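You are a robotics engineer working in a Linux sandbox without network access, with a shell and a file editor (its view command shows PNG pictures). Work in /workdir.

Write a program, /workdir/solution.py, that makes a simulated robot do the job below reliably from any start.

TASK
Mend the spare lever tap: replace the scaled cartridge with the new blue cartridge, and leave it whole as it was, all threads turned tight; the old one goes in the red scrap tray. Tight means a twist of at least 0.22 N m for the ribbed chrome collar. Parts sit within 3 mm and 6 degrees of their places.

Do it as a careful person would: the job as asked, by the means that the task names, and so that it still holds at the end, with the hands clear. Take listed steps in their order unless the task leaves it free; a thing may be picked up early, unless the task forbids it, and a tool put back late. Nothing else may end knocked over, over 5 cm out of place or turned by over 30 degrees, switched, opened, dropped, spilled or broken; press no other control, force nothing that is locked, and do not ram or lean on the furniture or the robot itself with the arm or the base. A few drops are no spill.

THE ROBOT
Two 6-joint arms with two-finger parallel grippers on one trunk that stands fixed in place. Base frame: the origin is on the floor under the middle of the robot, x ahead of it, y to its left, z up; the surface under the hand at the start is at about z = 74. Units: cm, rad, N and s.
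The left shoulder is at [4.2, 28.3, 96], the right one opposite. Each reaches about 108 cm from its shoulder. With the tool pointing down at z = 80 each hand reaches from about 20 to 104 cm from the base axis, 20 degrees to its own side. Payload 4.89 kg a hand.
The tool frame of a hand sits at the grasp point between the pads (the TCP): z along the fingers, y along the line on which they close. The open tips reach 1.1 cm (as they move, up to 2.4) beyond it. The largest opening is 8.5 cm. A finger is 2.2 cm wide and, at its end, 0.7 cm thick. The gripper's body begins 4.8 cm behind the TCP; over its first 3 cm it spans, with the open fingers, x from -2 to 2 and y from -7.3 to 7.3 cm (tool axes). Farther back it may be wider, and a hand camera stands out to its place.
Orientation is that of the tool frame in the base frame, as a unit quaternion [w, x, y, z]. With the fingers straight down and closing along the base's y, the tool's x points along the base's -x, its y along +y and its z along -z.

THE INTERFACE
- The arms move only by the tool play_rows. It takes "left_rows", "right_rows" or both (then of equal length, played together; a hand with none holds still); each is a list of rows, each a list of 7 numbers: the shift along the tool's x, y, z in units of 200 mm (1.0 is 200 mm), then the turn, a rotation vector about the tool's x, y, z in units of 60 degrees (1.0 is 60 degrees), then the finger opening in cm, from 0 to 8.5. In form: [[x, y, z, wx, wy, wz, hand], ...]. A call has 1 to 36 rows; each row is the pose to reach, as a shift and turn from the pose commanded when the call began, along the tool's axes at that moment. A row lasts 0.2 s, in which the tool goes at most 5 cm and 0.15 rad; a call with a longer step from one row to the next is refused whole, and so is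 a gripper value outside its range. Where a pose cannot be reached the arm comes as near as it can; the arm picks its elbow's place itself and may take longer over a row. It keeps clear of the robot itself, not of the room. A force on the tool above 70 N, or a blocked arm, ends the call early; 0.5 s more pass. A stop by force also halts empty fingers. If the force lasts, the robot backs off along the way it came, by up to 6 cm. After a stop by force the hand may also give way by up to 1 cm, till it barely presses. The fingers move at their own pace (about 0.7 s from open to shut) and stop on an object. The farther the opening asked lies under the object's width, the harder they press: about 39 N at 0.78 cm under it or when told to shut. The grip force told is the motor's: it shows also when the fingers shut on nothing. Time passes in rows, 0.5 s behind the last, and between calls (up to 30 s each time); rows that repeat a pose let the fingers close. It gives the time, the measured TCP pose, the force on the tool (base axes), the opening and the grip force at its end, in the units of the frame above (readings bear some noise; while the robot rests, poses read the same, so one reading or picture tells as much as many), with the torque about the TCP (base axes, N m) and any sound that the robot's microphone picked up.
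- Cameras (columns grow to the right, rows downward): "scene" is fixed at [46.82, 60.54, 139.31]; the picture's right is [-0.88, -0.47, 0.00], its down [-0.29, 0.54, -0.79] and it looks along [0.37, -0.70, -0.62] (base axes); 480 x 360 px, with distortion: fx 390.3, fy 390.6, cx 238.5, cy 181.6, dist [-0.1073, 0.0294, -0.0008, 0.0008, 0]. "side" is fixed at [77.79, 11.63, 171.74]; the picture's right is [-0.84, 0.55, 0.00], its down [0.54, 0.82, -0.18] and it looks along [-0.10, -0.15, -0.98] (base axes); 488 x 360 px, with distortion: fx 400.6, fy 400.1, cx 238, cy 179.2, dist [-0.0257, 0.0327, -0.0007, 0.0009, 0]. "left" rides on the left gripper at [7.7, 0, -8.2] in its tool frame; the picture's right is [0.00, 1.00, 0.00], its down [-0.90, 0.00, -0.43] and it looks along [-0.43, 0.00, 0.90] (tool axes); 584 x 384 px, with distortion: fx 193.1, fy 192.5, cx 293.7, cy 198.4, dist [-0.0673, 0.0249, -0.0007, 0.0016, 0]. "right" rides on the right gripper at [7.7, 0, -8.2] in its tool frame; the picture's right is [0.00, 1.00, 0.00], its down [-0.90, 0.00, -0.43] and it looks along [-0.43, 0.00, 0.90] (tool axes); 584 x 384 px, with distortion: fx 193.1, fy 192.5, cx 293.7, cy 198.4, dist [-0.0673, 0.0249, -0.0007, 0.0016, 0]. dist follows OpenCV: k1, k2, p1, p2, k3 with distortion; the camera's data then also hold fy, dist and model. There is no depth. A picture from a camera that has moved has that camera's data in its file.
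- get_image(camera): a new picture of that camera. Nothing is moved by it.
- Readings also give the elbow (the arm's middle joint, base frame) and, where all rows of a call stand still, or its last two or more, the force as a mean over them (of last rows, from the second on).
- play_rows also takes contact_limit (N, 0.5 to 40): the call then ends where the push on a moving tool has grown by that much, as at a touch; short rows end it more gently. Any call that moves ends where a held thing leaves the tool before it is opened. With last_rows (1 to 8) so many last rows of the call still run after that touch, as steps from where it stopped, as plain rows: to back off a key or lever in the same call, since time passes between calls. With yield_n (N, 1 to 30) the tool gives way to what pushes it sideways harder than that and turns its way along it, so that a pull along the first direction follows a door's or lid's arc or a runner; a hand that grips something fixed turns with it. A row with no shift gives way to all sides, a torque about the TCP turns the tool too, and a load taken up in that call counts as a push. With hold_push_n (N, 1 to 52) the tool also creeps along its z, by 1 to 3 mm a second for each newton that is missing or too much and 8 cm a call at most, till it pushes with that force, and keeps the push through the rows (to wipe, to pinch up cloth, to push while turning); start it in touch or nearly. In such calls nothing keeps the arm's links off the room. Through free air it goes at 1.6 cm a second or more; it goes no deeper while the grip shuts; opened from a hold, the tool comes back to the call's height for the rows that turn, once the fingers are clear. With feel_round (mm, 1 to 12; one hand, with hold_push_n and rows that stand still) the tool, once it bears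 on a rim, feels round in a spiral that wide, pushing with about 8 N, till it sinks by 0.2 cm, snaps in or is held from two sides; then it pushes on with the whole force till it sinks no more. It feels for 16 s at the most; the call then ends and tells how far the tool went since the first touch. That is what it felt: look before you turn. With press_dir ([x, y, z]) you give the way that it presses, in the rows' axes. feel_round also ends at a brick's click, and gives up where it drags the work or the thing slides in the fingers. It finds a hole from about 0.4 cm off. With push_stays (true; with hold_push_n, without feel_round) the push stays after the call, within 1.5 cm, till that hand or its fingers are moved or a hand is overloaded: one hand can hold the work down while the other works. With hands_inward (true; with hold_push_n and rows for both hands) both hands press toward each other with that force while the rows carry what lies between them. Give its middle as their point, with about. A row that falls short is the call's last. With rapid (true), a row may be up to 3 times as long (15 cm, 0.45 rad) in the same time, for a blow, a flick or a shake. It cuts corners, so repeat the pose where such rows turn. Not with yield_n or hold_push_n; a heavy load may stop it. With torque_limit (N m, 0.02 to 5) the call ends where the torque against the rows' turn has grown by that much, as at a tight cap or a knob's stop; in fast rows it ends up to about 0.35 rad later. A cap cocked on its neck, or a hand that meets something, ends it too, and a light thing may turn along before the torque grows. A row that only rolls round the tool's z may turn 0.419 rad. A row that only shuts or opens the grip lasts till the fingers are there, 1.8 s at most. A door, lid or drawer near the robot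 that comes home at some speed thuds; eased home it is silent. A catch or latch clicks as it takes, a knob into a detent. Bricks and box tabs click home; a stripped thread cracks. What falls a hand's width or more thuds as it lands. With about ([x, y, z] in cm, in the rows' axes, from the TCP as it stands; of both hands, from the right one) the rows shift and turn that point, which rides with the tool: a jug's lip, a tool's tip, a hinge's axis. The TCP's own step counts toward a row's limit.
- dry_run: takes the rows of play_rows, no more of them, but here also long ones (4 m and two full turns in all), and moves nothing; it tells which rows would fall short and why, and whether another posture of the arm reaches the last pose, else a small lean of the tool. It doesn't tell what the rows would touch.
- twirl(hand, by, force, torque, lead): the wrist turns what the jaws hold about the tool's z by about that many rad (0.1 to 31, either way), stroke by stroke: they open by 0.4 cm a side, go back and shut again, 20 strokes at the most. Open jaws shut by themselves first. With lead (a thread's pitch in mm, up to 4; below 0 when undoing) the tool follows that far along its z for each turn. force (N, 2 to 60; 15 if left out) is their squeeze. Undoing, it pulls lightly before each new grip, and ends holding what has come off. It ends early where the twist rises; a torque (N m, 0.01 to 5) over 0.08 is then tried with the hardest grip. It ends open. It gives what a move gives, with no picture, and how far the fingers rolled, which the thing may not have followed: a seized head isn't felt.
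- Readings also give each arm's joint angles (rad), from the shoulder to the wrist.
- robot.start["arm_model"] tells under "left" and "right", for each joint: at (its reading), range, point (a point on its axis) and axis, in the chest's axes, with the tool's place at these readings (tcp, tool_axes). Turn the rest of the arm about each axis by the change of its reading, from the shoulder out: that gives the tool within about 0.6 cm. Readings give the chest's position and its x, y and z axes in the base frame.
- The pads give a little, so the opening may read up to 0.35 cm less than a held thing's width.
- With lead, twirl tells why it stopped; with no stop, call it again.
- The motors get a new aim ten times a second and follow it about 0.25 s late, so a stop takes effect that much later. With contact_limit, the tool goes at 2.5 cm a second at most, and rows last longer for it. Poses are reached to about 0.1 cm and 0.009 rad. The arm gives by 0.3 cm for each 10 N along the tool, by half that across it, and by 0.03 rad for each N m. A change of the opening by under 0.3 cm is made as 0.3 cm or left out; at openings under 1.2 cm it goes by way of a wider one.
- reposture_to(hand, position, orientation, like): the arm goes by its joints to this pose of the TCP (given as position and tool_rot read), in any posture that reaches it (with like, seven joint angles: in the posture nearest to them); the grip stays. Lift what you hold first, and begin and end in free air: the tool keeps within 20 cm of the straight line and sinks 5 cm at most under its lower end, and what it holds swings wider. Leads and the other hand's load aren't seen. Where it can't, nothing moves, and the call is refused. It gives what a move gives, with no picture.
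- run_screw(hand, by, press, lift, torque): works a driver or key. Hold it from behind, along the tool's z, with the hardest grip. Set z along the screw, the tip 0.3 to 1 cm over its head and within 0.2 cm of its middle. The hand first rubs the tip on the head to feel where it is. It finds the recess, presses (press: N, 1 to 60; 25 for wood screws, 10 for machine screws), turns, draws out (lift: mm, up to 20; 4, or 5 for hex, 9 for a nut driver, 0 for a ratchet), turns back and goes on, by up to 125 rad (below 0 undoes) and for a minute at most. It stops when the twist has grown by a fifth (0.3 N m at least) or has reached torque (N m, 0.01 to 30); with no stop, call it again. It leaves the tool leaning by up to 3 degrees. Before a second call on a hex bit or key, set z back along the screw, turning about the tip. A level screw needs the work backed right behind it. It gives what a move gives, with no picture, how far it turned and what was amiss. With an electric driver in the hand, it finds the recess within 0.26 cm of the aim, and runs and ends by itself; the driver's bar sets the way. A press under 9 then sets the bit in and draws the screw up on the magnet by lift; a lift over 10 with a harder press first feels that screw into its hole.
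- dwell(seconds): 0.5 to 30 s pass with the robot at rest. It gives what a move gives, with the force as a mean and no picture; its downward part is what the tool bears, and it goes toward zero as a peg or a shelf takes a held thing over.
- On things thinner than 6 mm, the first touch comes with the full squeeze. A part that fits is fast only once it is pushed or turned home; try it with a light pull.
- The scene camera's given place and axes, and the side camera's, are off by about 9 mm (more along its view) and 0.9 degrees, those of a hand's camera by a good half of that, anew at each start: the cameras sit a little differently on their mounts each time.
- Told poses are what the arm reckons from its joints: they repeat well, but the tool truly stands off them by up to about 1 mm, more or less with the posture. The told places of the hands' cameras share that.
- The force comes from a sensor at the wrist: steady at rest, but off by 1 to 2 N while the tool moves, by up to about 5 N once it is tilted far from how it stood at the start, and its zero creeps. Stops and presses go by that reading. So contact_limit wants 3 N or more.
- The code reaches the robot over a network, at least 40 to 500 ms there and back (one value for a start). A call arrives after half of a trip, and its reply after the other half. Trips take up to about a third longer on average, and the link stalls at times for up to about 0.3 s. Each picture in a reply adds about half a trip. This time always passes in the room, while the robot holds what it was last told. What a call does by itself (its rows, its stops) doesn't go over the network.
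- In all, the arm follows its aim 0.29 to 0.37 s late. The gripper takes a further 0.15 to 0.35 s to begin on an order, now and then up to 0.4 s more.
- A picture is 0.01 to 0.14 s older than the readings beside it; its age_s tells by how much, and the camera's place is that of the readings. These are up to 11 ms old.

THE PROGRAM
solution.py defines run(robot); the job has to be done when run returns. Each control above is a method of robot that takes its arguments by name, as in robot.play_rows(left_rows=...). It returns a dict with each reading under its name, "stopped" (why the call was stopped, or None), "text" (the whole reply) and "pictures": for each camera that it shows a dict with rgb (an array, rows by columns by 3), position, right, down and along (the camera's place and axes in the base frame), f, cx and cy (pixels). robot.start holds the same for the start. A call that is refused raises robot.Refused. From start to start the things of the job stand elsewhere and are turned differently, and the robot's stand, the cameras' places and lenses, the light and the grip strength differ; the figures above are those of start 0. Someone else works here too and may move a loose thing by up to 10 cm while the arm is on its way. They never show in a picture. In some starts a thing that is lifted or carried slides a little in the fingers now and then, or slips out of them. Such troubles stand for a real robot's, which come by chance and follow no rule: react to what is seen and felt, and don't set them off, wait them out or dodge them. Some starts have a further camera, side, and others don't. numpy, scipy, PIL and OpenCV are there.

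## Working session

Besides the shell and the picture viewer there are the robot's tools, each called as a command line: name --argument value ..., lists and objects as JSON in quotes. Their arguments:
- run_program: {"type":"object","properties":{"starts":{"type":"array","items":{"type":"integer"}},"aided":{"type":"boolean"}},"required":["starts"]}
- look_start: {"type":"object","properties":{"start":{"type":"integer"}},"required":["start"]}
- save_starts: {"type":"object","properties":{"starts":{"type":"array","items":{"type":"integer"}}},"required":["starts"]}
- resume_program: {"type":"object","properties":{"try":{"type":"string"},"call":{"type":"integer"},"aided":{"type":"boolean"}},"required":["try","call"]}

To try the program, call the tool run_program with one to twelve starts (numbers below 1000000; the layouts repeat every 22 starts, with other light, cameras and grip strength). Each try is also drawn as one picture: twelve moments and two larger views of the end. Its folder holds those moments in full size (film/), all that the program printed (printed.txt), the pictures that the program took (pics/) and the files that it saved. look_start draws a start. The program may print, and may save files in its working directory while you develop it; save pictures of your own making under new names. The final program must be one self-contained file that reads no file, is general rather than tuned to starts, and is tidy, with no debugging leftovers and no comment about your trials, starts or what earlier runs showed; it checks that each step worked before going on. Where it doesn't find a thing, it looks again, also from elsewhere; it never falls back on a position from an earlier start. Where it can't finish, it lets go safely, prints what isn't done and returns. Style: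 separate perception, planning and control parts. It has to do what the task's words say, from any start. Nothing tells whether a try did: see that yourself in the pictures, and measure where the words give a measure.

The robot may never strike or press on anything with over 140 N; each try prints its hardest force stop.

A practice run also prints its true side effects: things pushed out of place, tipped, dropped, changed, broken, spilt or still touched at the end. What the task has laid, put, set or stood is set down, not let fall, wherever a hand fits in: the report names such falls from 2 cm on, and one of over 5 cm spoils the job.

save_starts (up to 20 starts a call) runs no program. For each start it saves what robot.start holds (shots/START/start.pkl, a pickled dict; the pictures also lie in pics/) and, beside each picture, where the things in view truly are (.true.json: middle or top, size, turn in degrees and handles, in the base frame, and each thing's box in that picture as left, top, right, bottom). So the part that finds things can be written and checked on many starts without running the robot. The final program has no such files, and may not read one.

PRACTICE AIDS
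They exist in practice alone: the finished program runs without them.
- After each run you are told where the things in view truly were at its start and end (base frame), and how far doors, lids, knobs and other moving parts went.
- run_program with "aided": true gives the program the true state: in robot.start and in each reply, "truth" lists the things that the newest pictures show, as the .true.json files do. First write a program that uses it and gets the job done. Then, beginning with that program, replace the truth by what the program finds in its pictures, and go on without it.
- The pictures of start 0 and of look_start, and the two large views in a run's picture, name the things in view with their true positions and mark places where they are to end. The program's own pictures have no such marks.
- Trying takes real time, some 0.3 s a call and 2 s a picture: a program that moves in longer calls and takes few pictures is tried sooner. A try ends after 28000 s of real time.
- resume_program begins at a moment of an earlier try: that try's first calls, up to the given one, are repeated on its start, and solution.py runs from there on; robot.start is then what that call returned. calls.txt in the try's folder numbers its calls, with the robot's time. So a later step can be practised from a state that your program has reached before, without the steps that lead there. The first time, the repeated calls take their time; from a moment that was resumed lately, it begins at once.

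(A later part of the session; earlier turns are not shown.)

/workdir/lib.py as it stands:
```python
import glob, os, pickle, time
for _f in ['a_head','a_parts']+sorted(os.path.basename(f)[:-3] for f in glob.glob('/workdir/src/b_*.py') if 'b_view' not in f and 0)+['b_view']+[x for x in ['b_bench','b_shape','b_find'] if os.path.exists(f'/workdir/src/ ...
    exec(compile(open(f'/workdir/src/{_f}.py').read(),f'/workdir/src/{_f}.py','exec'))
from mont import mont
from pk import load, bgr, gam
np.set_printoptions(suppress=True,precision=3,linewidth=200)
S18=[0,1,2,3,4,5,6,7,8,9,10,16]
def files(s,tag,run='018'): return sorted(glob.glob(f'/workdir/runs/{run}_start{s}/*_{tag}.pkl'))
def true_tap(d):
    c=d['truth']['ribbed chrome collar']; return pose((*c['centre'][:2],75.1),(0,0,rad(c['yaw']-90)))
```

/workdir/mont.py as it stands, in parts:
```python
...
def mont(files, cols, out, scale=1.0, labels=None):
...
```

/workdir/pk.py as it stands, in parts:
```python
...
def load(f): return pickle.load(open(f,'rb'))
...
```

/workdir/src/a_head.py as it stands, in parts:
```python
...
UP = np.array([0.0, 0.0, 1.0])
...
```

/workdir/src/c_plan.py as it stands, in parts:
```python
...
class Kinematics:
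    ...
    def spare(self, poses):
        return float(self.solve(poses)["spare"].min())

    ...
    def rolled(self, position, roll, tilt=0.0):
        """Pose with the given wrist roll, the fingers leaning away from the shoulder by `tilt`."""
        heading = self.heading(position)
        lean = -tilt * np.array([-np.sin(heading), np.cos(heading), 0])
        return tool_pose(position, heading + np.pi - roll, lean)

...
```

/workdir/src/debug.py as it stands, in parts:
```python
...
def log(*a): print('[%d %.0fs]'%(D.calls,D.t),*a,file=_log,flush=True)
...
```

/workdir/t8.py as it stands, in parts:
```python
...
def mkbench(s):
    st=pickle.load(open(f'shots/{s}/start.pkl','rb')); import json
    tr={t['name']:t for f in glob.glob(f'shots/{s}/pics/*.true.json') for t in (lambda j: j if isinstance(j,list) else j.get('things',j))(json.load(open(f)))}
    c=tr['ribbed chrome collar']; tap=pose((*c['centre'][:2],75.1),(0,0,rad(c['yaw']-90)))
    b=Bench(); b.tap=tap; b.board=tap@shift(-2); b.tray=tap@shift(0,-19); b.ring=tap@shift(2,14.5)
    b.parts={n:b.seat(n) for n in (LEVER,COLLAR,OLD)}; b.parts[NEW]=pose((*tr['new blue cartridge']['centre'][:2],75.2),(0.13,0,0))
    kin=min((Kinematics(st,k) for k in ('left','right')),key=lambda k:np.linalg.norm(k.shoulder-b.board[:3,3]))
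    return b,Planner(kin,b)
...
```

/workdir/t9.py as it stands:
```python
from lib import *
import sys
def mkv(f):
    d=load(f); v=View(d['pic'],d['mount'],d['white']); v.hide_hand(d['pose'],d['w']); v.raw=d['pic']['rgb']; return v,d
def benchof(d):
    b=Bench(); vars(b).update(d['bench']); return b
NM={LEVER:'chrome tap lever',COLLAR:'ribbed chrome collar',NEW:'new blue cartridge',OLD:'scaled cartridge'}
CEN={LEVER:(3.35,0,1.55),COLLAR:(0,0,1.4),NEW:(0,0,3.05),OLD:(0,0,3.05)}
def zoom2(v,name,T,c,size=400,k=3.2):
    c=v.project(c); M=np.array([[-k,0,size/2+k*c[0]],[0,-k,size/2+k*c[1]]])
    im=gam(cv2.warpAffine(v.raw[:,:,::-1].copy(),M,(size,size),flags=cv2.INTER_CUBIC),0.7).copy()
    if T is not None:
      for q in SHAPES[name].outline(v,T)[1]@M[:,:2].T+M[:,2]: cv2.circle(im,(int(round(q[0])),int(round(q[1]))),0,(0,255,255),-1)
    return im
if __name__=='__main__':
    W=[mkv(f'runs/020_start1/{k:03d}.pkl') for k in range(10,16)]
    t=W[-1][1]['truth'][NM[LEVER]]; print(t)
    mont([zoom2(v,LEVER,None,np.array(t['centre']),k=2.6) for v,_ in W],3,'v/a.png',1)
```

run_program --starts '[1,0,2,4,5,6,7,8,9,10,11,12]' --aided true

```text
start 1: the program ran to its end; ended at 614 s after 273 calls; force stops 0; side effects: none; picture: runs/021_start1/film.png
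truly, at the start (base frame, cm): new blue cartridge middle [82.1, -28.2, 78.3], turned -110.0 degrees; ribbed chrome collar middle [76.5, -9.0, 84.1], turned -90.0 degrees; chrome tap lever middle [73.1, -9.0, 87.7], turned -90.0 degrees; scrap tray top [76.5, 10.0, 75.5], turned -90.0 degrees; red scrap tray middle [76.5, 10.0, 76.2], turned -90.0 degrees; spare lever tap middle [73.5, -9.0, 79.3], turned -90.0 degrees
truly, at the end (base frame, cm): new blue cartridge middle [76.5, -9.0, 84.4], turned -89.0 degrees; ribbed chrome collar middle [76.5, -9.0, 84.1], turned -50.0 degrees; chrome tap lever middle [73.2, -9.0, 87.7], turned -90.0 degrees; scaled cartridge middle [76.2, 9.8, 78.7], turned -82.0 degrees; scrap tray top [76.5, 10.0, 75.5], turned -90.0 degrees
screw the collar on tight: the part slipped out of the jaws
Done: the new cartridge is fitted, the tap is whole and the old cartridge is in the tray.
calls 273 time 613.8 cpu 27

start 0: the program ran to its end; ended at 475 s after 246 calls; force stops 0; side effects: none; picture: runs/021_start0/film.png
truly, at the start (base frame, cm): new blue cartridge middle [78.9, -18.8, 78.3], turned -91.0 degrees; ribbed chrome collar middle [76.5, 1.0, 84.1], turned -90.0 degrees; chrome tap lever middle [73.2, 1.0, 87.7], turned -90.0 degrees; scrap tray top [76.5, 20.0, 75.5], turned -90.0 degrees; red scrap tray middle [76.5, 20.0, 76.2], turned -90.0 degrees; spare lever tap middle [73.5, 1.0, 79.3], turned -90.0 degrees; lever tap work board middle [78.5, 1.0, 75.1], turned -90.0 degrees
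truly, at the end (base frame, cm): new blue cartridge middle [76.6, 1.0, 84.4], turned -89.0 degrees; ribbed chrome collar middle [76.6, 1.0, 84.1], turned -84.0 degrees; chrome tap lever middle [73.2, 1.0, 87.7], turned -90.0 degrees; scaled cartridge middle [76.3, 20.5, 78.7], turned -91.0 degrees; scrap tray top [76.5, 20.0, 75.5], turned -90.0 degrees
Done: the new cartridge is fitted, the tap is whole and the old cartridge is in the tray.
calls 246 time 474.8 cpu 17

start 2: the program ran to its end; ended at 499 s after 246 calls; force stops 0; side effects: none; picture: runs/021_start2/film.png
truly, at the start (base frame, cm): new blue cartridge middle [90.8, -4.4, 78.3], turned 31.0 degrees; ribbed chrome collar middle [81.5, 6.0, 84.1], turned -90.0 degrees; chrome tap lever middle [78.2, 6.0, 87.7], turned -90.0 degrees; scrap tray top [81.5, 25.0, 75.5], turned -90.0 degrees; red scrap tray middle [81.5, 25.0, 76.2], turned -90.0 degrees
truly, at the end (base frame, cm): new blue cartridge middle [81.4, 6.0, 84.4], turned -91.0 degrees; ribbed chrome collar middle [81.4, 6.0, 84.1], turned -86.0 degrees; chrome tap lever middle [78.1, 6.0, 87.7], turned -90.0 degrees; scaled cartridge middle [81.5, 25.6, 78.7], turned -99.0 degrees; scrap tray top [81.5, 25.0, 75.5], turned -90.0 degrees
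Done: the new cartridge is fitted, the tap is whole and the old cartridge is in the tray.
calls 246 time 499.1 cpu 17

start 4: the program ran to its end; ended at 791 s after 368 calls; force stops 0; side effects: none; picture: runs/021_start4/film.png
truly, at the start (base frame, cm): new blue cartridge middle [91.6, -16.7, 78.3], turned -39.0 degrees; ribbed chrome collar middle [86.5, -4.0, 84.1], turned -90.0 degrees; chrome tap lever middle [83.1, -4.0, 87.7], turned -90.0 degrees; scrap tray top [86.5, 15.0, 75.5], turned -90.0 degrees; spare lever tap middle [83.5, -4.0, 79.3], turned -90.0 degrees
truly, at the end (base frame, cm): new blue cartridge middle [91.6, -16.7, 78.3], turned -39.0 degrees; ribbed chrome collar middle [86.5, -4.0, 84.1], turned -90.0 degrees; chrome tap lever middle [84.9, -28.8, 76.6], turned 96.0 degrees; scaled cartridge middle [86.5, -4.0, 84.4], turned -90.0 degrees; scrap tray top [86.5, 15.0, 75.5], turned -90.0 degrees
take the lever off: the lever would not stand
take the lever off: the lever would not stand
take the lever off: the lever would not stand
take the lever off: the lever did not come up
take the lever off: the lever was not where it had been
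take the lever off: the part slipped out of the jaws
take the lever off: the part slipped out of the jaws
Not done: take the lever off; unscrew the collar; put the old cartridge in the scrap tray; fit the new cartridge; screw the collar on tight; fit the lever; check the result
calls 368 time 791.1 cpu 215

start 5: the program ran to its end; ended at 684 s after 312 calls; force stops 0; side effects: none; picture: runs/021_start5/film.png
truly, at the start (base frame, cm): new blue cartridge middle [79.6, -15.9, 78.3], turned 178.0 degrees; ribbed chrome collar middle [76.5, 1.0, 84.1], turned -90.0 degrees; chrome tap lever middle [73.2, 1.0, 87.7], turned -90.0 degrees; scrap tray top [76.5, 20.0, 75.5], turned -90.0 degrees; red scrap tray middle [76.5, 20.0, 76.2], turned -90.0 degrees; spare lever tap middle [73.5, 1.0, 79.3], turned -90.0 degrees
truly, at the end (base frame, cm): new blue cartridge middle [76.5, 0.9, 84.4], turned -90.0 degrees; ribbed chrome collar middle [76.5, 1.0, 84.1], turned -85.0 degrees; chrome tap lever middle [73.1, 1.0, 87.7], turned -90.0 degrees; scaled cartridge middle [76.4, 20.5, 78.7], turned -90.0 degrees; scrap tray top [76.5, 20.0, 75.5], turned -90.0 degrees
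fit the new cartridge: the part slipped out of the jaws
Done: the new cartridge is fitted, the tap is whole and the old cartridge is in the tray.
calls 312 time 684.1 cpu 38

start 6: the program ran to its end; ended at 992 s after 513 calls; force stops 0; side effects: none; picture: runs/021_start6/film.png
truly, at the start (base frame, cm): new blue cartridge middle [95.1, -12.5, 78.3], turned -127.0 degrees; ribbed chrome collar middle [86.5, -4.0, 84.1], turned -90.0 degrees; chrome tap lever middle [83.1, -4.0, 87.7], turned -90.0 degrees; scrap tray top [86.5, 15.0, 75.5], turned -90.0 degrees
truly, at the end (base frame, cm): new blue cartridge middle [95.1, -12.5, 78.3], turned -127.0 degrees; ribbed chrome collar middle [86.5, -4.0, 84.1], turned -90.0 degrees; chrome tap lever middle [84.7, -27.6, 76.6], turned -135.0 degrees; scaled cartridge middle [86.5, -4.0, 84.4], turned -90.0 degrees; scrap tray top [86.5, 15.0, 75.5], turned -90.0 degrees
take the lever off: the lever would not stand
take the lever off: the lever would not stand
take the lever off: the part slipped out of the jaws
take the lever off: the lever would not stand
take the lever off: the lever would not stand
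take the lever off: the lever would not stand
take the lever off: the lever would not stand
Not done: take the lever off; unscrew the collar; put the old cartridge in the scrap tray; fit the new cartridge; screw the collar on tight; fit the lever; check the result
calls 513 time 991.7 cpu 261

start 7: the program ran to its end; ended at 613 s after 274 calls; force stops 0; side effects: none; picture: runs/021_start7/film.png
truly, at the start (base frame, cm): new blue cartridge middle [92.3, -27.7, 78.3], turned -95.0 degrees; ribbed chrome collar middle [86.5, -9.0, 84.1], turned -90.0 degrees; chrome tap lever middle [83.1, -9.0, 87.7], turned -90.0 degrees; scrap tray top [86.5, 10.0, 75.5], turned -90.0 degrees; red scrap tray middle [86.5, 10.0, 76.2], turned -90.0 degrees; spare lever tap middle [83.5, -9.0, 79.3], turned -90.0 degrees
truly, at the end (base frame, cm): new blue cartridge middle [86.5, -9.0, 84.4], turned -90.0 degrees; ribbed chrome collar middle [86.5, -9.0, 84.1], turned -53.0 degrees; chrome tap lever middle [83.2, -9.0, 87.7], turned -90.0 degrees; scaled cartridge middle [86.3, 10.7, 78.7], turned -80.0 degrees; scrap tray top [86.5, 10.0, 75.5], turned -90.0 degrees
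unscrew the collar: the right hand did not get to [ 92.5 -21.9  84.5]
unscrew the collar: the jaws shut to 0.0 cm instead of 4.9 cm
Done: the new cartridge is fitted, the tap is whole and the old cartridge is in the tray.
calls 274 time 612.5 cpu 37

start 8: the program ran to its end; ended at 527 s after 264 calls; force stops 0; side effects: none; picture: runs/021_start8/film.png
truly, at the start (base frame, cm): new blue cartridge middle [90.1, -11.6, 78.3], turned 2.0 degrees; ribbed chrome collar middle [81.5, -9.0, 84.1], turned -90.0 degrees; chrome tap lever middle [78.1, -9.0, 87.7], turned -90.0 degrees; scrap tray top [81.5, 10.0, 75.5], turned -90.0 degrees
truly, at the end (base frame, cm): new blue cartridge middle [81.4, -9.0, 84.4], turned -89.0 degrees; ribbed chrome collar middle [81.5, -9.0, 84.1], turned -109.0 degrees; chrome tap lever middle [78.1, -9.0, 87.7], turned -91.0 degrees; scaled cartridge middle [81.2, 9.9, 78.7], turned -81.0 degrees; scrap tray top [81.5, 10.0, 75.5], turned -90.0 degrees
Done: the new cartridge is fitted, the tap is whole and the old cartridge is in the tray.
calls 264 time 526.7 cpu 18

start 9: the program ran to its end; ended at 1145 s after 560 calls; force stops 0; side effects: none; picture: runs/021_start9/film.png
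truly, at the start (base frame, cm): new blue cartridge middle [96.3, -7.9, 78.3], turned 30.0 degrees; ribbed chrome collar middle [86.5, -4.0, 84.1], turned -90.0 degrees; chrome tap lever middle [83.1, -4.0, 87.7], turned -90.0 degrees; scrap tray top [86.5, 15.0, 75.5], turned -90.0 degrees; spare lever tap middle [83.5, -4.0, 79.3], turned -90.0 degrees
truly, at the end (base frame, cm): new blue cartridge middle [96.3, -7.9, 78.3], turned 30.0 degrees; ribbed chrome collar middle [86.5, -4.0, 84.1], turned -90.0 degrees; chrome tap lever middle [84.7, -27.6, 76.6], turned -135.0 degrees; scaled cartridge middle [86.5, -4.0, 84.4], turned -90.0 degrees; scrap tray top [86.5, 15.0, 75.5], turned -90.0 degrees
take the lever off: the lever would not stand
take the lever off: the lever would not stand
take the lever off: the lever would not stand
take the lever off: the lever would not stand
take the lever off: the lever would not stand
take the lever off: the lever would not stand
take the lever off: the lever would not stand
Not done: take the lever off; unscrew the collar; put the old cartridge in the scrap tray; fit the new cartridge; screw the collar on tight; fit the lever; check the result
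calls 560 time 1144.5 cpu 273

start 10: the program ran to its end; ended at 575 s after 271 calls; force stops 0; side effects: none; picture: runs/021_start10/film.png
truly, at the start (base frame, cm): new blue cartridge middle [86.3, -5.1, 78.3], turned 30.0 degrees; ribbed chrome collar middle [76.5, 1.0, 84.1], turned -90.0 degrees; chrome tap lever middle [73.2, 1.0, 87.7], turned -90.0 degrees; scrap tray top [76.5, 20.0, 75.5], turned -90.0 degrees; red scrap tray middle [76.5, 20.0, 76.2], turned -90.0 degrees; spare lever tap middle [73.5, 1.0, 79.3], turned -90.0 degrees
truly, at the end (base frame, cm): new blue cartridge middle [76.5, 1.0, 84.4], turned -92.0 degrees; ribbed chrome collar middle [76.5, 1.0, 84.1], turned -96.0 degrees; chrome tap lever middle [73.2, 1.1, 87.7], turned -91.0 degrees; scaled cartridge middle [76.4, 20.0, 78.7], turned -80.0 degrees; scrap tray top [76.5, 20.0, 75.5], turned -90.0 degrees
fit the lever: the lever was not where it had been
Done: the new cartridge is fitted, the tap is whole and the old cartridge is in the tray.
calls 271 time 575.2 cpu 37

start 11: the program ran to its end; ended at 531 s after 263 calls; force stops 0; side effects: none; picture: runs/021_start11/film.png
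truly, at the start (base frame, cm): new blue cartridge middle [88.5, -21.5, 78.3], turned -17.0 degrees; ribbed chrome collar middle [81.5, -4.0, 84.1], turned -90.0 degrees; chrome tap lever middle [78.1, -4.0, 87.7], turned -90.0 degrees; scrap tray top [81.5, 15.0, 75.5], turned -90.0 degrees; red scrap tray middle [81.5, 15.0, 76.2], turned -90.0 degrees; spare lever tap middle [78.5, -4.0, 79.3], turned -90.0 degrees
truly, at the end (base frame, cm): new blue cartridge middle [81.5, -4.0, 84.4], turned -88.0 degrees; ribbed chrome collar middle [81.5, -4.0, 84.1], turned -69.0 degrees; chrome tap lever middle [78.2, -4.0, 87.7], turned -90.0 degrees; scaled cartridge middle [81.2, 14.9, 78.7], turned -79.0 degrees; scrap tray top [81.5, 15.0, 75.5], turned -90.0 degrees
Done: the new cartridge is fitted, the tap is whole and the old cartridge is in the tray.
calls 263 time 530.9 cpu 17

start 12: the program ran to its end; ended at 573 s after 266 calls; force stops 0; side effects: none; picture: runs/021_start12/film.png
truly, at the start (base frame, cm): new blue cartridge middle [86.8, -24.5, 78.3], turned -14.0 degrees; ribbed chrome collar middle [81.5, -9.0, 84.1], turned -90.0 degrees; chrome tap lever middle [78.1, -9.0, 87.7], turned -90.0 degrees; scrap tray top [81.5, 10.0, 75.5], turned -90.0 degrees; red scrap tray middle [81.5, 10.0, 76.2], turned -90.0 degrees; spare lever tap middle [78.5, -9.0, 79.3], turned -90.0 degrees
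truly, at the end (base frame, cm): new blue cartridge middle [81.5, -9.0, 84.4], turned -92.0 degrees; ribbed chrome collar middle [81.5, -9.0, 84.1], turned -92.0 degrees; chrome tap lever middle [78.1, -9.0, 87.7], turned -90.0 degrees; scaled cartridge middle [81.3, 9.8, 78.7], turned -80.0 degrees; scrap tray top [81.5, 10.0, 75.5], turned -90.0 degrees
screw the collar on tight: the collar was not where it had been
Done: the new cartridge is fitted, the tap is whole and the old cartridge is in the tray.
calls 266 time 572.8 cpu 27
```

```bash
cd /workdir && cat > lg.sh <<'E'
#!/bin/bash
# lg.sh run start [from-pattern] [n]
cut -c1-170 runs/$1_start$2/log.txt | grep -v " look \|follow_tap\|held_over_seat\|let_go" | sed -n "/${3:-=====}/,\$p" | head -${4:-40}
E
chmod +x lg.sh; ./lg.sh 021 9 "take the lever" 22; echo; grep -n -B6 -A28 '!!!!!' runs/021_start7/log.txt | grep -v " look " | cut -c1-190 | head -50
```

```text
[15 34s] ===== take the lever off
[25 57s] touch 6 -> False | at [86.42 -4.05 88.58] w6.32 F[0.  0.1 0.3] Tz0.02 
[27 60s] grip lever -> None | at [86.42 -4.01 88.6 ] w4.17 F[-2.5  2.   0. ] Tz0.01 
[28 62s] take lever -> None | at [86.43 -4.01 88.6 ] w4.17 F[-4.3  1.6  0.1] Tz0.25 
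[29 63s]     heard: pop
[30 63s] find_held lever -> ([86.45 -4.06 89.17] y179.7 t0.3, 0.703) ERR [-0.    0.07  0.02] tilt 0 yaw -180.0 
[30 63s] parking lever -> [ 91.96 -27.04  77.55] y4.2 t179.3  
[33 74s] touch 3.500 -> True | at [ 91.8  -27.19  77.57] w4.17 F[-0.4 -0.2  1.7] Tz0.01 
[36 78s] follow_part lever -> ([ 91.95 -27.15  75.14] y180.0 t0.5, 0.777) ERR [0.09 0.06 0.07] tilt 0 yaw -180.0 
[36 78s] fitting_grasp lever -> None  
[36 78s] is_parked lever -> False  
[36 78s] turn_over lever -> ([ 91.93 -27.13  78.19] y-92.0 t179.5, 4.150, [ 87.02 -30.    78.15] y-135.0 t180.0, [ 87.02 -30.    75.1 ] y135.0 t0.0)  8.2s
[39 90s] follow_part lever -> ([ 91.95 -27.15  75.16] y180.0 t0.6, 0.753) ERR [0.09 0.06 0.07] tilt 0 yaw -180.0 
[45 100s] touch 6 -> False | at [ 91.89 -27.11  78.21] w6.36 F[ 0.4 -0.1 -0.3] Tz0.03 
[47 104s] grip lever -> None | at [ 91.91 -27.14  78.23] w4.17 F[0.5 0.  0.1] Tz0.02 
[47 104s] take lever -> None | at [ 91.91 -27.14  78.23] w4.17 F[0.5 0.  0.1] Tz0.02 
[48 106s] touch 14 -> False | at [ 91.94 -27.15  79.4 ] w4.17 F[ 0.6  0.3 -1.7] Tz0.01 
[49 106s] find_held lever -> ([ 91.97 -27.11  76.38] y-179.9 t0.6, 0.729) ERR [ 0.1  -0.01  0.1 ] tilt 0 yaw -180.0 
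[52 113s] touch 3.500 -> True | at [ 87.09 -30.01  78.23] w4.17 F[-0.7  0.2  1.4] Tz0.00 
[55 117s] follow_part lever -> ([ 87.12 -29.98  75.13] y135.2 t0.2, 0.683) ERR [ 0.04 -0.01  0.06] tilt 0 yaw -225.0 
[55 117s] fitting_grasp lever -> None  
[55 117s] is_parked lever -> False  

42-[72 164s] touch 3.500 -> True | at [ 93.16 -20.96  79.38] w4.36 F[ 12.9  -5.7 -44.1] Tz-0.02 
43-[74 169s] let_go collar -> None | at [ 93.22 -21.05  83.67] w6.60 F[ 16.4  -9.3 -51. ] Tz-0.02 
45-[75 169s] follow_part collar -> ([ 92.53 -21.91  77.  ] y-130.1 t0.2, 0.421) ERR [-0.67 -0.92  1.9 ] tilt 0 yaw -144.0 
46-[75 169s] is_parked collar -> False  
47-[75 169s] turn_over collar -> ([ 92.52 -21.92  80.03] y-12.1 t179.8, 4.940, [ 95.09 -36.06  78.13] y-135.0 t180.0, [ 95.09 -36.06  75.1 ] y135.0 t0.0)  5.9s
48:[76 178s] !!!!! Trouble the right hand did not get to [ 92.5 -21.9  84.5] ['remove_collar', 'stow', 'turn_over', 'pick', 'line_up', 'go', 'glide', 'glide'] [ 92.81 -22.09  83.05]
49-[76 178s] ===== unscrew the collar
50-[76 178s] is_parked collar -> False  
51-[76 178s] turn_over collar -> ([ 92.52 -21.92  80.03] y-12.1 t179.8, 4.940, [ 95.09 -36.06  78.13] y-135.0 t180.0, [ 95.09 -36.06  75.1 ] y135.0 t0.0)  5.9s
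53-[79 187s] follow_part collar -> ([ 92.78 -22.05  77.  ] y-129.4 t0.6, 0.432) ERR [-0.43 -1.04  1.9 ] tilt 0 yaw -144.0 
54-[85 197s] touch 6 -> False | at [ 92.74 -22.05  80.08] w7.21 F[0.5 0.  0.6] Tz0.03 
55:[88 204s] !!!!! Trouble the jaws shut to 0.0 cm instead of 4.9 cm ['remove_collar', 'stow', 'turn_over', 'pick', 'grip'] [ 92.76 -22.04  84.55]
59-[97 228s] find_loose collar -> ([ 94.85 -21.19  75.1 ] y-14.6 t0.1, 0.712) ERR [ 0.05  0.01 -0.  ] tilt 0 yaw -147.0 3.5s
63-[103 248s] find_loose collar -> ([ 94.84 -21.19  75.12] y-9.4 t0.1, 0.682) ERR [0.04 0.01 0.02] tilt 0 yaw -147.0 5.2s
64-[103 248s] ===== unscrew the collar
65-[103 248s] fitting_grasp collar -> [ 94.84 -21.19  77.52] y170.2 t179.9  
66-[103 248s] is_parked collar -> True  
67-[103 248s] ===== put the old cartridge in the scrap tray
68-[103 248s] old_grasp -> [86.55 -9.03 86.36] y13.4 t165.0  
70-[106 260s] follow_tap -> [86.53 -9.02 75.1 ] y-179.8 t0.0  
71-[113 273s] touch 6 -> False | at [86.56 -9.02 86.32] w5.72 F[-0.6  0.7 -0.3] Tz-0.04 
72-[115 276s] grip old cartridge -> None | at [86.55 -8.98 86.33] w3.40 F[ 0.1  0.4 -0.1] Tz-0.06 
73-[115 276s] take old cartridge -> None | at [86.55 -8.98 86.33] w3.40 F[ 0.1  0.4 -0.1] Tz-0.06 
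74-[115 276s] held_over_seat old cartridge -> 0.000 | at [86.55 -8.98 86.33] w3.40 F[ 0.1  0.4 -0.1] Tz-0.06 
76-[117 279s] find_held old cartridge -> ([86.52 -9.   85.03] y-179.5 t0.1, 0.648) ERR [ 0.02  0.   -0.02] tilt 0 yaw -180.0 
78-[118 279s] find_tray -> [86.83 10.81 75.1 ] y0.5 t0.0  
80-[120 284s] find_tray -> [86.64 10.21 75.1 ] y2.0 t0.0  
81-[123 290s] touch 3.500 -> True | at [86.89 10.78 80.73] w3.40 F[-0.4  0.4  1.5] Tz0.00 
82-[125 294s] let_go old cartridge -> None | at [85.82 10.38 85.09] w5.60 F[0.  0.1 0.4] Tz-0.04 
```

```bash
cd /workdir && for s in 0 1 2 5 7 8 10 11 12; do echo "== $s"; grep "heard\|tug\|press 36\|press 46\|press 52\|twirl\|watch_seated lever" runs/021_start$s/log.txt | cut -c1-125 | sed 's/| at//' ; done | head -120
```

```text
== 0
[29 58s]     heard: pop
[69 141s] tug 6 -> False  [76.68  1.01 86.31] w5.02 F[-0.4  0.4 -0.1] Tz-0.02 
[197 393s] twirl 12 -> True  [76.57  0.93 85.24] w7.49 F[-0.6 -0.3 -0.3] Tz-0.01 
[221 434s]     heard: snap
[221 434s] press 36 10 -> None  [76.66  0.95 87.77] w4.14 F[-3.7 -0.5 29.6] Tz0.00 
[234 451s] tug 6 -> True  [76.63  0.96 87.77] w4.14 F[ 3.9 -4.1 13.5] Tz0.01 
[240 459s] watch_seated lever -> (-0.005, 0.002)  [76.63  0.96 93.07] w7.26 F[-0.5  0.1  1.2] Tz0.01 
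== 1
[27 64s]     heard: pop
[67 155s] tug 6 -> False  [76.54 -9.   86.18] w4.88 F[-0.5 -0.2 -0.3] Tz-0.01 
[224 516s] twirl 12 -> True  [76.52 -9.   85.17] w7.40 F[-0.2  0.   0.5] Tz-0.01 
[248 565s]     heard: snap
[248 565s] press 36 10 -> None  [76.64 -8.99 88.24] w4.16 F[-4.8 -1.3 34.8] Tz-0.01 
[261 585s] tug 6 -> True  [76.6  -9.   88.23] w4.16 F[ 4.4 -0.1 15.6] Tz-0.01 
[267 594s] watch_seated lever -> (0.005, 0.006)  [76.61 -8.96 93.11] w7.24 F[-0.2 -0.4  0.9] Tz-0.02 
== 2
[27 59s]     heard: pop
[67 143s] tug 6 -> False  [81.38  6.01 86.49] w4.92 F[-0.1  0.2 -0.2] Tz0.01 
[192 406s] twirl 12 -> True  [81.46  6.01 85.03] w7.49 F[-0.1 -0.4 -0.2] Tz0.00 
[220 454s]     heard: snap
[220 454s] press 36 10 -> None  [81.31  6.02 88.64] w4.16 F[-10.8   2.7  35.7] Tz0.06 
[234 474s] tug 6 -> True  [81.3   6.03 88.64] w4.16 F[ 1.7 -1.6 17.5] Tz0.04 
[240 482s] watch_seated lever -> (-0.004, -0.009)  [81.23  6.11 93.07] w7.23 F[-0.2 -0.4  0.9] Tz0.01 
== 5
[26 59s]     heard: pop
[67 152s] tug 6 -> False  [76.53  0.97 86.12] w4.99 F[ 0.8 -0.3 -1. ] Tz-0.01 
[111 239s]     heard: thud
[264 593s] twirl 12 -> True  [76.48  0.98 85.23] w7.41 F[-0.3  0.4  0.1] Tz-0.01 
[287 638s]     heard: snap
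[287 638s] press 36 10 -> None  [76.57  0.97 87.9 ] w4.16 F[-3.8  1.6 30.5] Tz0.02 
[299 657s] tug 6 -> True  [76.55  0.98 87.85] w4.16 F[ 0.5 -0.4 12.3] Tz0.03 
[305 665s] watch_seated lever -> (-0.011, -0.005)  [76.56  0.85 93.13] w7.25 F[-0.6 -0.5  0.8] Tz0.01 
== 7
[26 62s]     heard: pop
[64 148s] tug 6 -> False  [86.54 -9.03 86.2 ] w4.92 F[-0.3  0.1 -2.2] Tz0.00 
[225 514s] twirl 12 -> True  [86.5  -9.04 85.21] w7.40 F[ 0.1 -0.4  0.5] Tz0.03 
[249 564s]     heard: snap
[249 564s] press 36 10 -> None  [86.71 -9.03 88.17] w4.16 F[-3.4 -0.1 31.1] Tz-0.02 
[262 584s] tug 6 -> True  [86.69 -9.03 88.04] w4.16 F[ 0.5  0.8 15.5] Tz-0.03 
[268 594s] watch_seated lever -> (-0.034, 0.003)  [86.6  -8.99 93.11] w7.24 F[0.1 0.2 1. ] Tz-0.01 
== 8
[37 84s]     heard: pop
[75 166s] tug 6 -> False  [81.45 -9.01 86.31] w4.87 F[ 0.8  0.6 -1.5] Tz0.00 
[212 434s] twirl 12 -> True  [81.5  -9.01 85.23] w7.27 F[-0.1  0.2  0.1] Tz0.04 
[237 481s]     heard: snap
[237 481s] press 36 10 -> None  [81.65 -9.02 87.77] w4.15 F[-4.5 -1.5 34.1] Tz0.01 
[251 500s] tug 6 -> True  [81.6  -9.03 87.77] w4.15 F[ 4.8  0.5 15.7] Tz-0.01 
[257 509s] watch_seated lever -> (0.050, -0.004)  [81.51 -8.92 93.08] w7.20 F[ 0.   0.2 -0.1] Tz-0.03 
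== 10
[26 55s]     heard: pop
[66 141s] tug 6 -> False  [76.49  1.03 86.19] w4.93 F[ 0.2  0.  -0.4] Tz-0.03 
[198 414s] twirl 12 -> True  [76.52  0.99 85.2 ] w7.31 F[ 0.1 -0.1  0.8] Tz0.01 
[240 518s]     heard: snap
[240 518s] press 36 10 -> None  [76.66  1.01 88.2 ] w4.17 F[-3.8 -4.2 32.1] Tz0.10 
[253 536s] tug 6 -> True  [76.65  1.   88.16] w4.17 F[ 0.6 -1.2 15.8] Tz0.11 
[259 545s] watch_seated lever -> (-0.017, -0.009)  [76.5  1.1 93.1] w7.24 F[ 0.2 -0.1  0.5] Tz0.00 
== 11
[27 60s]     heard: pop
[69 150s] tug 6 -> False  [81.65 -3.96 86.32] w4.86 F[-0.1 -0.5  0. ] Tz0.01 
[209 431s] twirl 12 -> True  [81.54 -4.   85.22] w7.49 F[ 0.2  0.3 -0.1] Tz0.01 
[237 484s]     heard: snap
[237 484s] press 36 10 -> None  [81.57 -3.99 88.35] w4.14 F[-4.2 -1.6 35. ] Tz0.02 
[251 504s] tug 6 -> True  [81.56 -4.   88.34] w4.14 F[ 0.8  0.8 15.4] Tz0.02 
[257 513s] watch_seated lever -> (0.015, 0.006)  [81.62 -4.05 93.1 ] w7.26 F[0.5 0.1 0.3] Tz-0.01 
== 12
[27 62s]     heard: pop
[68 151s] tug 6 -> False  [81.52 -9.05 86.36] w4.91 F[ 0.4 -0.1 -1.2] Tz0.02 
[216 478s] twirl 12 -> True  [81.46 -9.06 85.31] w7.36 F[ 0.   0.5 -0.1] Tz0.02 
[241 528s]     heard: snap
[241 528s] press 36 10 -> None  [81.62 -9.05 88.11] w4.17 F[-2.4 -3.3 32.1] Tz0.04 
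[253 545s] tug 6 -> True  [81.61 -9.06 88.03] w4.17 F[ 0.8  0.9 15.4] Tz0.02 
[259 554s] watch_seated lever -> (-0.297, 0.006)  [81.46 -9.11 93.05] w7.24 F[0.3 0.1 1.5] Tz0.00 
```

```bash
cd /workdir && cat > t11.py <<'E'
from t8 import *
for s in range(22):
    b,p=mkbench(s); ax=b.tap[:3,3]
    print(s,ax[:2],[round(p.kin.spare([p.kin.rolled(ax+h*UP,0)]),2) for h in (2.5,10,13.5,16.5,18,21)])
E
OMP_NUM_THREADS=1 python t11.py | sort -k2,3 | awk '!seen[$2 $3]++'; sed -n '/unscrew/,/!!!!!/p' runs/021_start7/log.txt | cut -c1-170 | tail -22; sed -n '/take the lever/,/unscrew/p' runs/021_start7/log.txt | cut -c1-170 | tail -9
```

```text
17 [ 76.5 -14. ] [16.76, 15.67, 14.87, 14.06, 13.6, 12.61]
16 [73.5  4. ] [15.17, 14.1, 13.32, 12.53, 12.08, 11.11]
0 [76.5  1. ] [10.99, 9.99, 9.26, 8.5, 8.08, 7.16]
19 [76.5  6. ] [13.45, 12.4, 11.65, 10.87, 10.43, 9.48]
1 [76.5 -9. ] [14.77, 13.71, 12.94, 12.14, 11.7, 10.73]
2 [81.5  6. ] [8.91, 7.93, 7.21, 6.48, 6.07, 5.17]
11 [81.5 -4. ] [8.01, 7.05, 6.34, 5.62, 5.22, 4.33]
12 [81.5 -9. ] [10.18, 9.19, 8.46, 7.72, 7.3, 6.39]
3 [86.5  6. ] [4.34, 3.42, 2.75, 2.06, 1.67, 0.82]
13 [86.5 -4. ] [3.48, 2.57, 1.91, 1.22, 0.84, 0.0]
15 [86.5 -9. ] [5.49, 4.56, 3.88, 3.18, 2.79, 1.93]
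[241 543s] find_held lever -> ([ 86.21 -35.11  76.49] y-165.5 t1.0, 0.702) ERR [0.04 0.05 0.18] tilt 0 yaw -166.0 
[243 549s] look 39
[243 549s] find_held lever -> ([86.49 -9.01 88.86] y-179.3 t0.6, 0.669) ERR [ 0.06  0.04 -0.06] tilt 1 yaw -179.0 
[243 549s] follow_tap -> [86.56 -9.   75.1 ] y-179.9 t0.0  
[246 555s] held_over_seat lever -> 2.947 | at [86.62 -9.04 91.67] w4.16 F[0. 0. 0.] Tz0.00 
[247 559s] touch 4 -> True | at [86.66 -9.02 88.82] w4.16 F[-0.3  0.2  1.8] Tz0.02 
[248 561s] press 12 8 -> None | at [86.66 -9.   88.79] w4.16 F[-2.4  0.  11.7] Tz0.03 
[248 561s] held_over_seat lever -> 0.067 | at [86.66 -9.   88.79] w4.16 F[-2.4  0.  11.7] Tz0.03 
[249 564s]     heard: snap
[249 564s] press 36 10 -> None | at [86.71 -9.03 88.17] w4.16 F[-3.4 -0.1 31.1] Tz-0.02 
[262 584s] tug 6 -> True | at [86.69 -9.03 88.04] w4.16 F[ 0.5  0.8 15.5] Tz-0.03 
[264 589s] let_go lever -> None | at [86.69 -9.03 91.68] w6.43 F[-0.3  0.1  0.7] Tz-0.01 
[268 594s] look 40
[268 594s] fit_seated lever -> ([86.55 -9.02 86.12] y-179.7 t0.4, 0.575) ERR [ 0.01 -0.04 -0.01] tilt 0 yaw -180.0 
[268 594s] follow_tap -> [86.57 -9.04 75.1 ] y-179.9 t0.0  
[268 594s] watch_seated lever -> (-0.034, 0.003) | at [86.6  -8.99 93.11] w7.24 F[0.1 0.2 1. ] Tz-0.01 
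[268 594s] ===== check the result
[271 599s] look 41
[271 599s] find_tray -> [87.03 10.22 75.1 ] y0.5 t0.0  
[272 599s] look 42
[272 599s] follow_part old cartridge -> ([86.72 10.74 75.74] y-170.3 t7.7, 0.714) ERR [ 0.02 -0.02  0.06] tilt 7 yaw -170.0 
[272 599s] ===== take the hands away
[27 62s] find_held lever -> ([86.57 -9.01 89.12] y-179.9 t0.0, 0.693) ERR [ 0.02 -0.01 -0.03] tilt 0 yaw -180.0 
[27 62s] parking lever -> [ 86.07 -35.09  77.58] y7.1 t179.8  
[30 72s] touch 3.500 -> True | at [ 86.16 -35.07  77.56] w4.16 F[-0.5 -0.6  1.6] Tz-0.02 
[32 76s] let_go lever -> None | at [ 86.08 -35.07  82.06] w6.36 F[-0.3 -0.1 -0.6] Tz-0.03 
[33 76s] look 10
[33 76s] follow_part lever -> ([ 86.15 -35.14  75.1 ] y-165.4 t0.3, 0.667) ERR [0.01 0.02 0.06] tilt 0 yaw -165.0 
[33 76s] fitting_grasp lever -> [ 86.16 -35.13  77.55] y45.8 t179.7  
[33 76s] is_parked lever -> True  
[33 76s] ===== unscrew the collar
```

```bash
cd /workdir && for s in 1 5 10 12; do echo "== $s"; grep -v " look \|follow_tap\|held_over_seat\|let_go" runs/021_start$s/log.txt | grep -B4 -A22 '!!!!!' | cut -c1-185 | sed '/=====/!b' | awk '/=====/{n++} n<2' | head -$([ $s = 5 ] && echo 27 || echo 12); done
```

```text
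== 1
[162 340s] take collar -> None | at [ 69.06 -30.99  77.56] w4.91 F[-0.3 -0.4 -0.1] Tz0.01 
[163 342s] touch 14 -> False | at [ 69.03 -31.    78.75] w4.91 F[ 0.   0.  -0.7] Tz0.00 
[164 342s] find_held collar -> ([ 69.04 -31.05  76.35] y-142.7 t1.0, 0.617) ERR [ 0.01 -0.06  0.05] tilt 0 yaw -158.0 
[165 345s]     stopped: stopped in row 9 (right hand): the held thing left the tool; the commanded pose is now the
[165 345s] !!!!! Dropped the part slipped out of the jaws ['fit_collar', 'start_collar', 'hold_over_tap', 'go', 'glide', 'glide', 'play', 'read'] [ 72.9  -19.8   82.49]
[173 362s] find_loose collar -> ([ 70.89 -22.17  75.1 ] y-9.9 t0.0, 0.657) ERR [-0.01  0.03 -0.  ] tilt 0 yaw -160.0 3.4s
[179 384s] find_loose collar -> ([ 70.92 -22.19  75.08] y2.3 t0.1, 0.689) ERR [ 0.02  0.01 -0.02] tilt 0 yaw -160.0 5.0s
[179 384s] ===== screw the collar on tight
[179 384s] fitting_grasp collar -> [ 70.93 -22.19  77.48] y-86.2 t179.9  
[182 397s] follow_part collar -> ([ 70.95 -22.22  75.09] y4.6 t0.3, 0.709) ERR [ 0.05 -0.01 -0.01] tilt 0 yaw -160.0 
[185 404s] touch 6 -> False | at [ 70.95 -22.16  77.46] w7.24 F[0.3 0.1 0.1] Tz0.00 
[187 408s] grip collar -> None | at [ 70.96 -22.17  77.49] w4.88 F[ 0.4 -0.5 -0.2] Tz-0.01 
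== 5
[105 228s] take new cartridge -> None | at [ 79.66 -15.89  78.93] w3.45 F[-0.1 -0.1 -0.1] Tz0.01 
[106 230s] touch 14 -> False | at [ 79.64 -15.9   80.11] w3.45 F[-0.3 -0.3 -1.3] Tz0.00 
[107 230s] find_held new cartridge -> ([ 79.56 -16.44  76.36] y88.2 t6.9, 0.674) ERR [ 0.   -0.17 -0.12] tilt 7 yaw 88.0 
[108 232s]     stopped: stopped in row 6 (left hand): the held thing left the tool; the commanded pose is now the 
[108 232s] !!!!! Dropped the part slipped out of the jaws ['fit_new', 'start_new', 'hold_over_tap', 'go', 'glide', 'glide', 'play', 'read'] [78.4  -9.04 82.8 ]
[111 239s]     heard: thud
[117 255s] find_loose new cartridge -> ([75.89 -9.14 76.85] y-13.2 t89.2, 0.860) ERR [-0.04 -0.01 -0.01] tilt 90 yaw -13.0 1.8s
[123 274s] find_loose new cartridge -> ([75.91 -9.14 76.86] y55.4 t89.8, 0.841) ERR [-0.02 -0.04 -0.03] tilt 90 yaw -13.0 3.3s
[123 274s] ===== fit the new cartridge
[123 274s] fitting_grasp new cartridge -> None  
[123 274s] turn_over new cartridge -> ([78.42 -9.35 78.26] y168.4 t165.0, 3.500, [ 69.12 -22.54  78.27] y112.5 t180.0, [ 68.16 -24.85  76.85] y67.5 t90.0)  6.8s
[126 291s] follow_part new cartridge -> ([75.94 -9.15 76.83] y55.8 t89.3, 0.857) ERR [ 0.   -0.06 -0.04] tilt 90 yaw -13.0 
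[132 302s] touch 6 -> False | at [78.41 -9.35 78.21] w5.13 F[0.  0.4 0.1] Tz-0.01 
[134 305s] grip new cartridge -> None | at [78.41 -9.35 78.25] w3.47 F[-0.2  0.   0.9] Tz-0.01 
[134 305s] take new cartridge -> None | at [78.41 -9.35 78.25] w3.47 F[-0.2  0.   0.9] Tz-0.01 
[135 306s] touch 14 -> False | at [78.41 -9.34 79.42] w3.47 F[-0.7  0.1 -0.8] Tz0.00 
[136 306s] find_held new cartridge -> ([75.89 -9.18 77.97] y55.0 t89.3, 0.812) ERR [-0.05 -0.02  0.01] tilt 90 yaw -15.0 
[139 316s] touch 3.500 -> True | at [ 69.09 -22.51  78.29] w3.45 F[ 0.2 -0.4  1.5] Tz0.01 
[142 320s] follow_part new cartridge -> ([ 68.58 -25.11  76.84] y71.2 t89.9, 0.792) ERR [-0.03 -0.1  -0.06] tilt 90 yaw -113.0 
[142 320s] fitting_grasp new cartridge -> None  
[142 320s] turn_over new cartridge -> ([ 69.86 -22.08  78.04] y67.1 t146.4, 3.500, [ 68.2  -22.7   78.68] y-22.5 t130.6, [ 68.93 -23.    75.1 ] y157.5 t0.0)  6.3s
[145 330s] follow_part new cartridge -> ([ 68.64 -25.11  76.86] y79.2 t89.8, 0.829) ERR [ 0.01 -0.09 -0.03] tilt 90 yaw -113.0 
[149 339s] touch 6 -> False | at [ 69.91 -22.07  78.08] w5.73 F[ 0.5  0.5 -0.2] Tz-0.03 
[151 342s] grip new cartridge -> None | at [ 69.9  -22.07  78.08] w3.40 F[0.8 0.4 0.1] Tz-0.03 
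[151 342s] take new cartridge -> None | at [ 69.9  -22.07  78.08] w3.40 F[0.8 0.4 0.1] Tz-0.03 
[152 343s] touch 14 -> False | at [ 69.88 -22.06  79.25] w3.40 F[ 0.3  0.2 -1.6] Tz-0.02 
[153 343s] find_held new cartridge -> ([ 68.62 -25.12  78.02] y79.1 t89.8, 0.669) ERR [-0.01 -0.1   0.04] tilt 90 yaw -112.0 
== 10
[203 421s] watch_seated collar -> (0.139, -0.010) | at [76.51  0.98 89.56] w7.21 F[ 0.1 -0.1  0.5] Tz0.01 
[203 421s] ===== fit the lever
[203 421s] fitting_grasp lever -> [ 86.   -15.95  77.53] y91.0 t179.6  
[205 426s] follow_part lever -> ([ 84.71 -17.07  75.06] y-148.9 t1.0, 0.223) ERR [ 4.63  2.89 -0.05] tilt 0 yaw -150.0 
[205 426s] !!!!! Trouble the lever was not where it had been ['fit_lever', 'start_lever', 'hold_over_tap', 'fetch', 'pick', 'watch'] [ 86.03 -16.01  81.97]
[213 441s] find_loose lever -> ([ 80.01 -19.99  75.09] y-149.5 t0.4, 0.640) ERR [-0.09  0.01  0.02] tilt 0 yaw -150.0 7.3s
[219 466s] find_loose lever -> ([ 80.1  -19.95  75.14] y-149.9 t0.3, 0.642) ERR [-0.    0.07  0.08] tilt 0 yaw -150.0 10.9s
== 12
[152 304s] push_stem -> -0.141 | at [81.54 -9.04 92.33] w0.00 F[-0.1  0.1 -0.6] Tz0.00 
[152 304s] ===== screw the collar on tight
[152 304s] fitting_grasp collar -> [ 91.97 -16.05  77.57] y-84.2 t179.2  
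[155 310s] follow_part collar -> ([ 93.1  -17.38  75.17] y-172.1 t0.8, 0.088) ERR [1.22 4.31 0.07] tilt 0 yaw -185.0 
[155 310s] !!!!! Trouble the collar was not where it had been ['fit_collar', 'start_collar', 'hold_over_tap', 'fetch', 'pick', 'watch'] [ 92.06 -16.13  82.09]
[164 332s] find_loose collar -> ([ 91.95 -21.68  75.1 ] y-18.9 t0.1, 0.621) ERR [0.05 0.02 0.  ] tilt 0 yaw -185.0 3.5s
[170 353s] find_loose collar -> ([ 91.96 -21.7   75.08] y-14.1 t0.2, 0.641) ERR [ 0.06 -0.01 -0.02] tilt 0 yaw -185.0 4.7s
```

```bash
cd /workdir && sed -n 33,45p runs/021_start7/log.txt | cut -c1-190; sed -n 66,76p runs/021_start7/calls.txt; cat > t12.py <<'E'
from t9 import *
import sys
fs=[f'runs/{sys.argv[1]}/{int(k):03d}.pkl' for k in sys.argv[2:]]
for f in fs:
    d=load(f); print(f[-7:],d['pose'][:3,3],d['w'],{k[:9]:(t.get('centre'),t.get('tilt')) for k,t in d['truth'].items() if k in NM.values()})
mont([gam(bgr(f)) for f in fs],2,'v/a.png',1,[f[-7:] for f in fs])
E
python t12.py 021_start7 12 13 14 16
```

```text
[36 85s] follow_tap -> [86.55 -9.03 75.1 ] y-179.8 t0.0  
[40 92s] touch 6 -> False | at [86.5  -9.04 85.1 ] w7.24 F[ 0.4  0.2 -0.3] Tz0.05 
[42 96s] grip collar -> None | at [86.5  -9.03 85.12] w4.96 F[ 1.4 -0.3 -0.3] Tz-0.08 
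[64 148s] tug 6 -> False | at [86.54 -9.03 86.2 ] w4.92 F[-0.3  0.1 -2.2] Tz0.00 
[64 148s] take collar -> None | at [86.54 -9.03 86.2 ] w4.92 F[-0.3  0.1 -2.2] Tz0.00 
[65 152s] touch 14 -> False | at [86.56 -8.99 91.05] w4.92 F[ 0.5  0.4 -1.3] Tz0.00 
[66 152s] look 12
[66 152s] find_held collar -> ([86.59 -9.   88.67] y-144.6 t0.1, 0.678) ERR [0.09 0.01 0.07] tilt 0 yaw -156.0 
[66 152s] parking collar -> [ 93.04 -21.07  77.48] y65.1 t180.0  
[72 164s] touch 3.500 -> True | at [ 93.16 -20.96  79.38] w4.36 F[ 12.9  -5.7 -44.1] Tz-0.02 
[74 169s] let_go collar -> None | at [ 93.22 -21.05  83.67] w6.60 F[ 16.4  -9.3 -51. ] Tz-0.02 
[75 169s] look 13
[75 169s] follow_part collar -> ([ 92.53 -21.91  77.  ] y-130.1 t0.2, 0.421) ERR [-0.67 -0.92  1.9 ] tilt 0 yaw -144.0 
66 151.9 s get_image
67 157.6 s play_rows
68 159.0 s play_rows
69 160.3 s play_rows
70 161.7 s play_rows
71 163.5 s dwell
72 164.4 s play_rows
73 167.0 s play_rows
74 169.1 s play_rows
75 169.4 s get_image
76 177.6 s play_rows
012.pkl [86.56 -8.99 91.05] 4.92 {'new blue ': ([92.3, -27.7, 78.3], 8), 'ribbed ch': ([86.5, -9.0, 90.0], 0), 'chrome ta': ([82.9, -36.0, 76.6], 0), 'scaled ca': ([86.5, -9.0, 84.4], 0)}
013.pkl [ 93.22 -21.05  83.67] 6.6 {'new blue ': ([92.3, -27.7, 78.3], 8), 'ribbed ch': ([93.2, -21.0, 76.5], 0), 'chrome ta': ([82.9, -36.0, 76.6], 0), 'scaled ca': ([86.5, -9.0, 84.4], 0)}
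014.pkl [ 92.5  -21.87  84.47] 7.21 {'new blue ': ([92.3, -27.7, 78.3], 8), 'ribbed ch': ([93.2, -21.0, 76.5], 0), 'chrome ta': ([82.9, -36.0, 76.6], 0), 'scaled ca': ([86.5, -9.0, 84.4], 0)}
016.pkl [ 85.21 -22.54  95.72] 8.53 {'new blue ': ([92.3, -27.7, 78.3], 8), 'ribbed ch': ([94.8, -21.2, 76.5], 0), 'chrome ta': ([82.9, -36.0, 76.6], 0), 'scaled ca': ([86.5, -9.0, 84.4], 0)}
```

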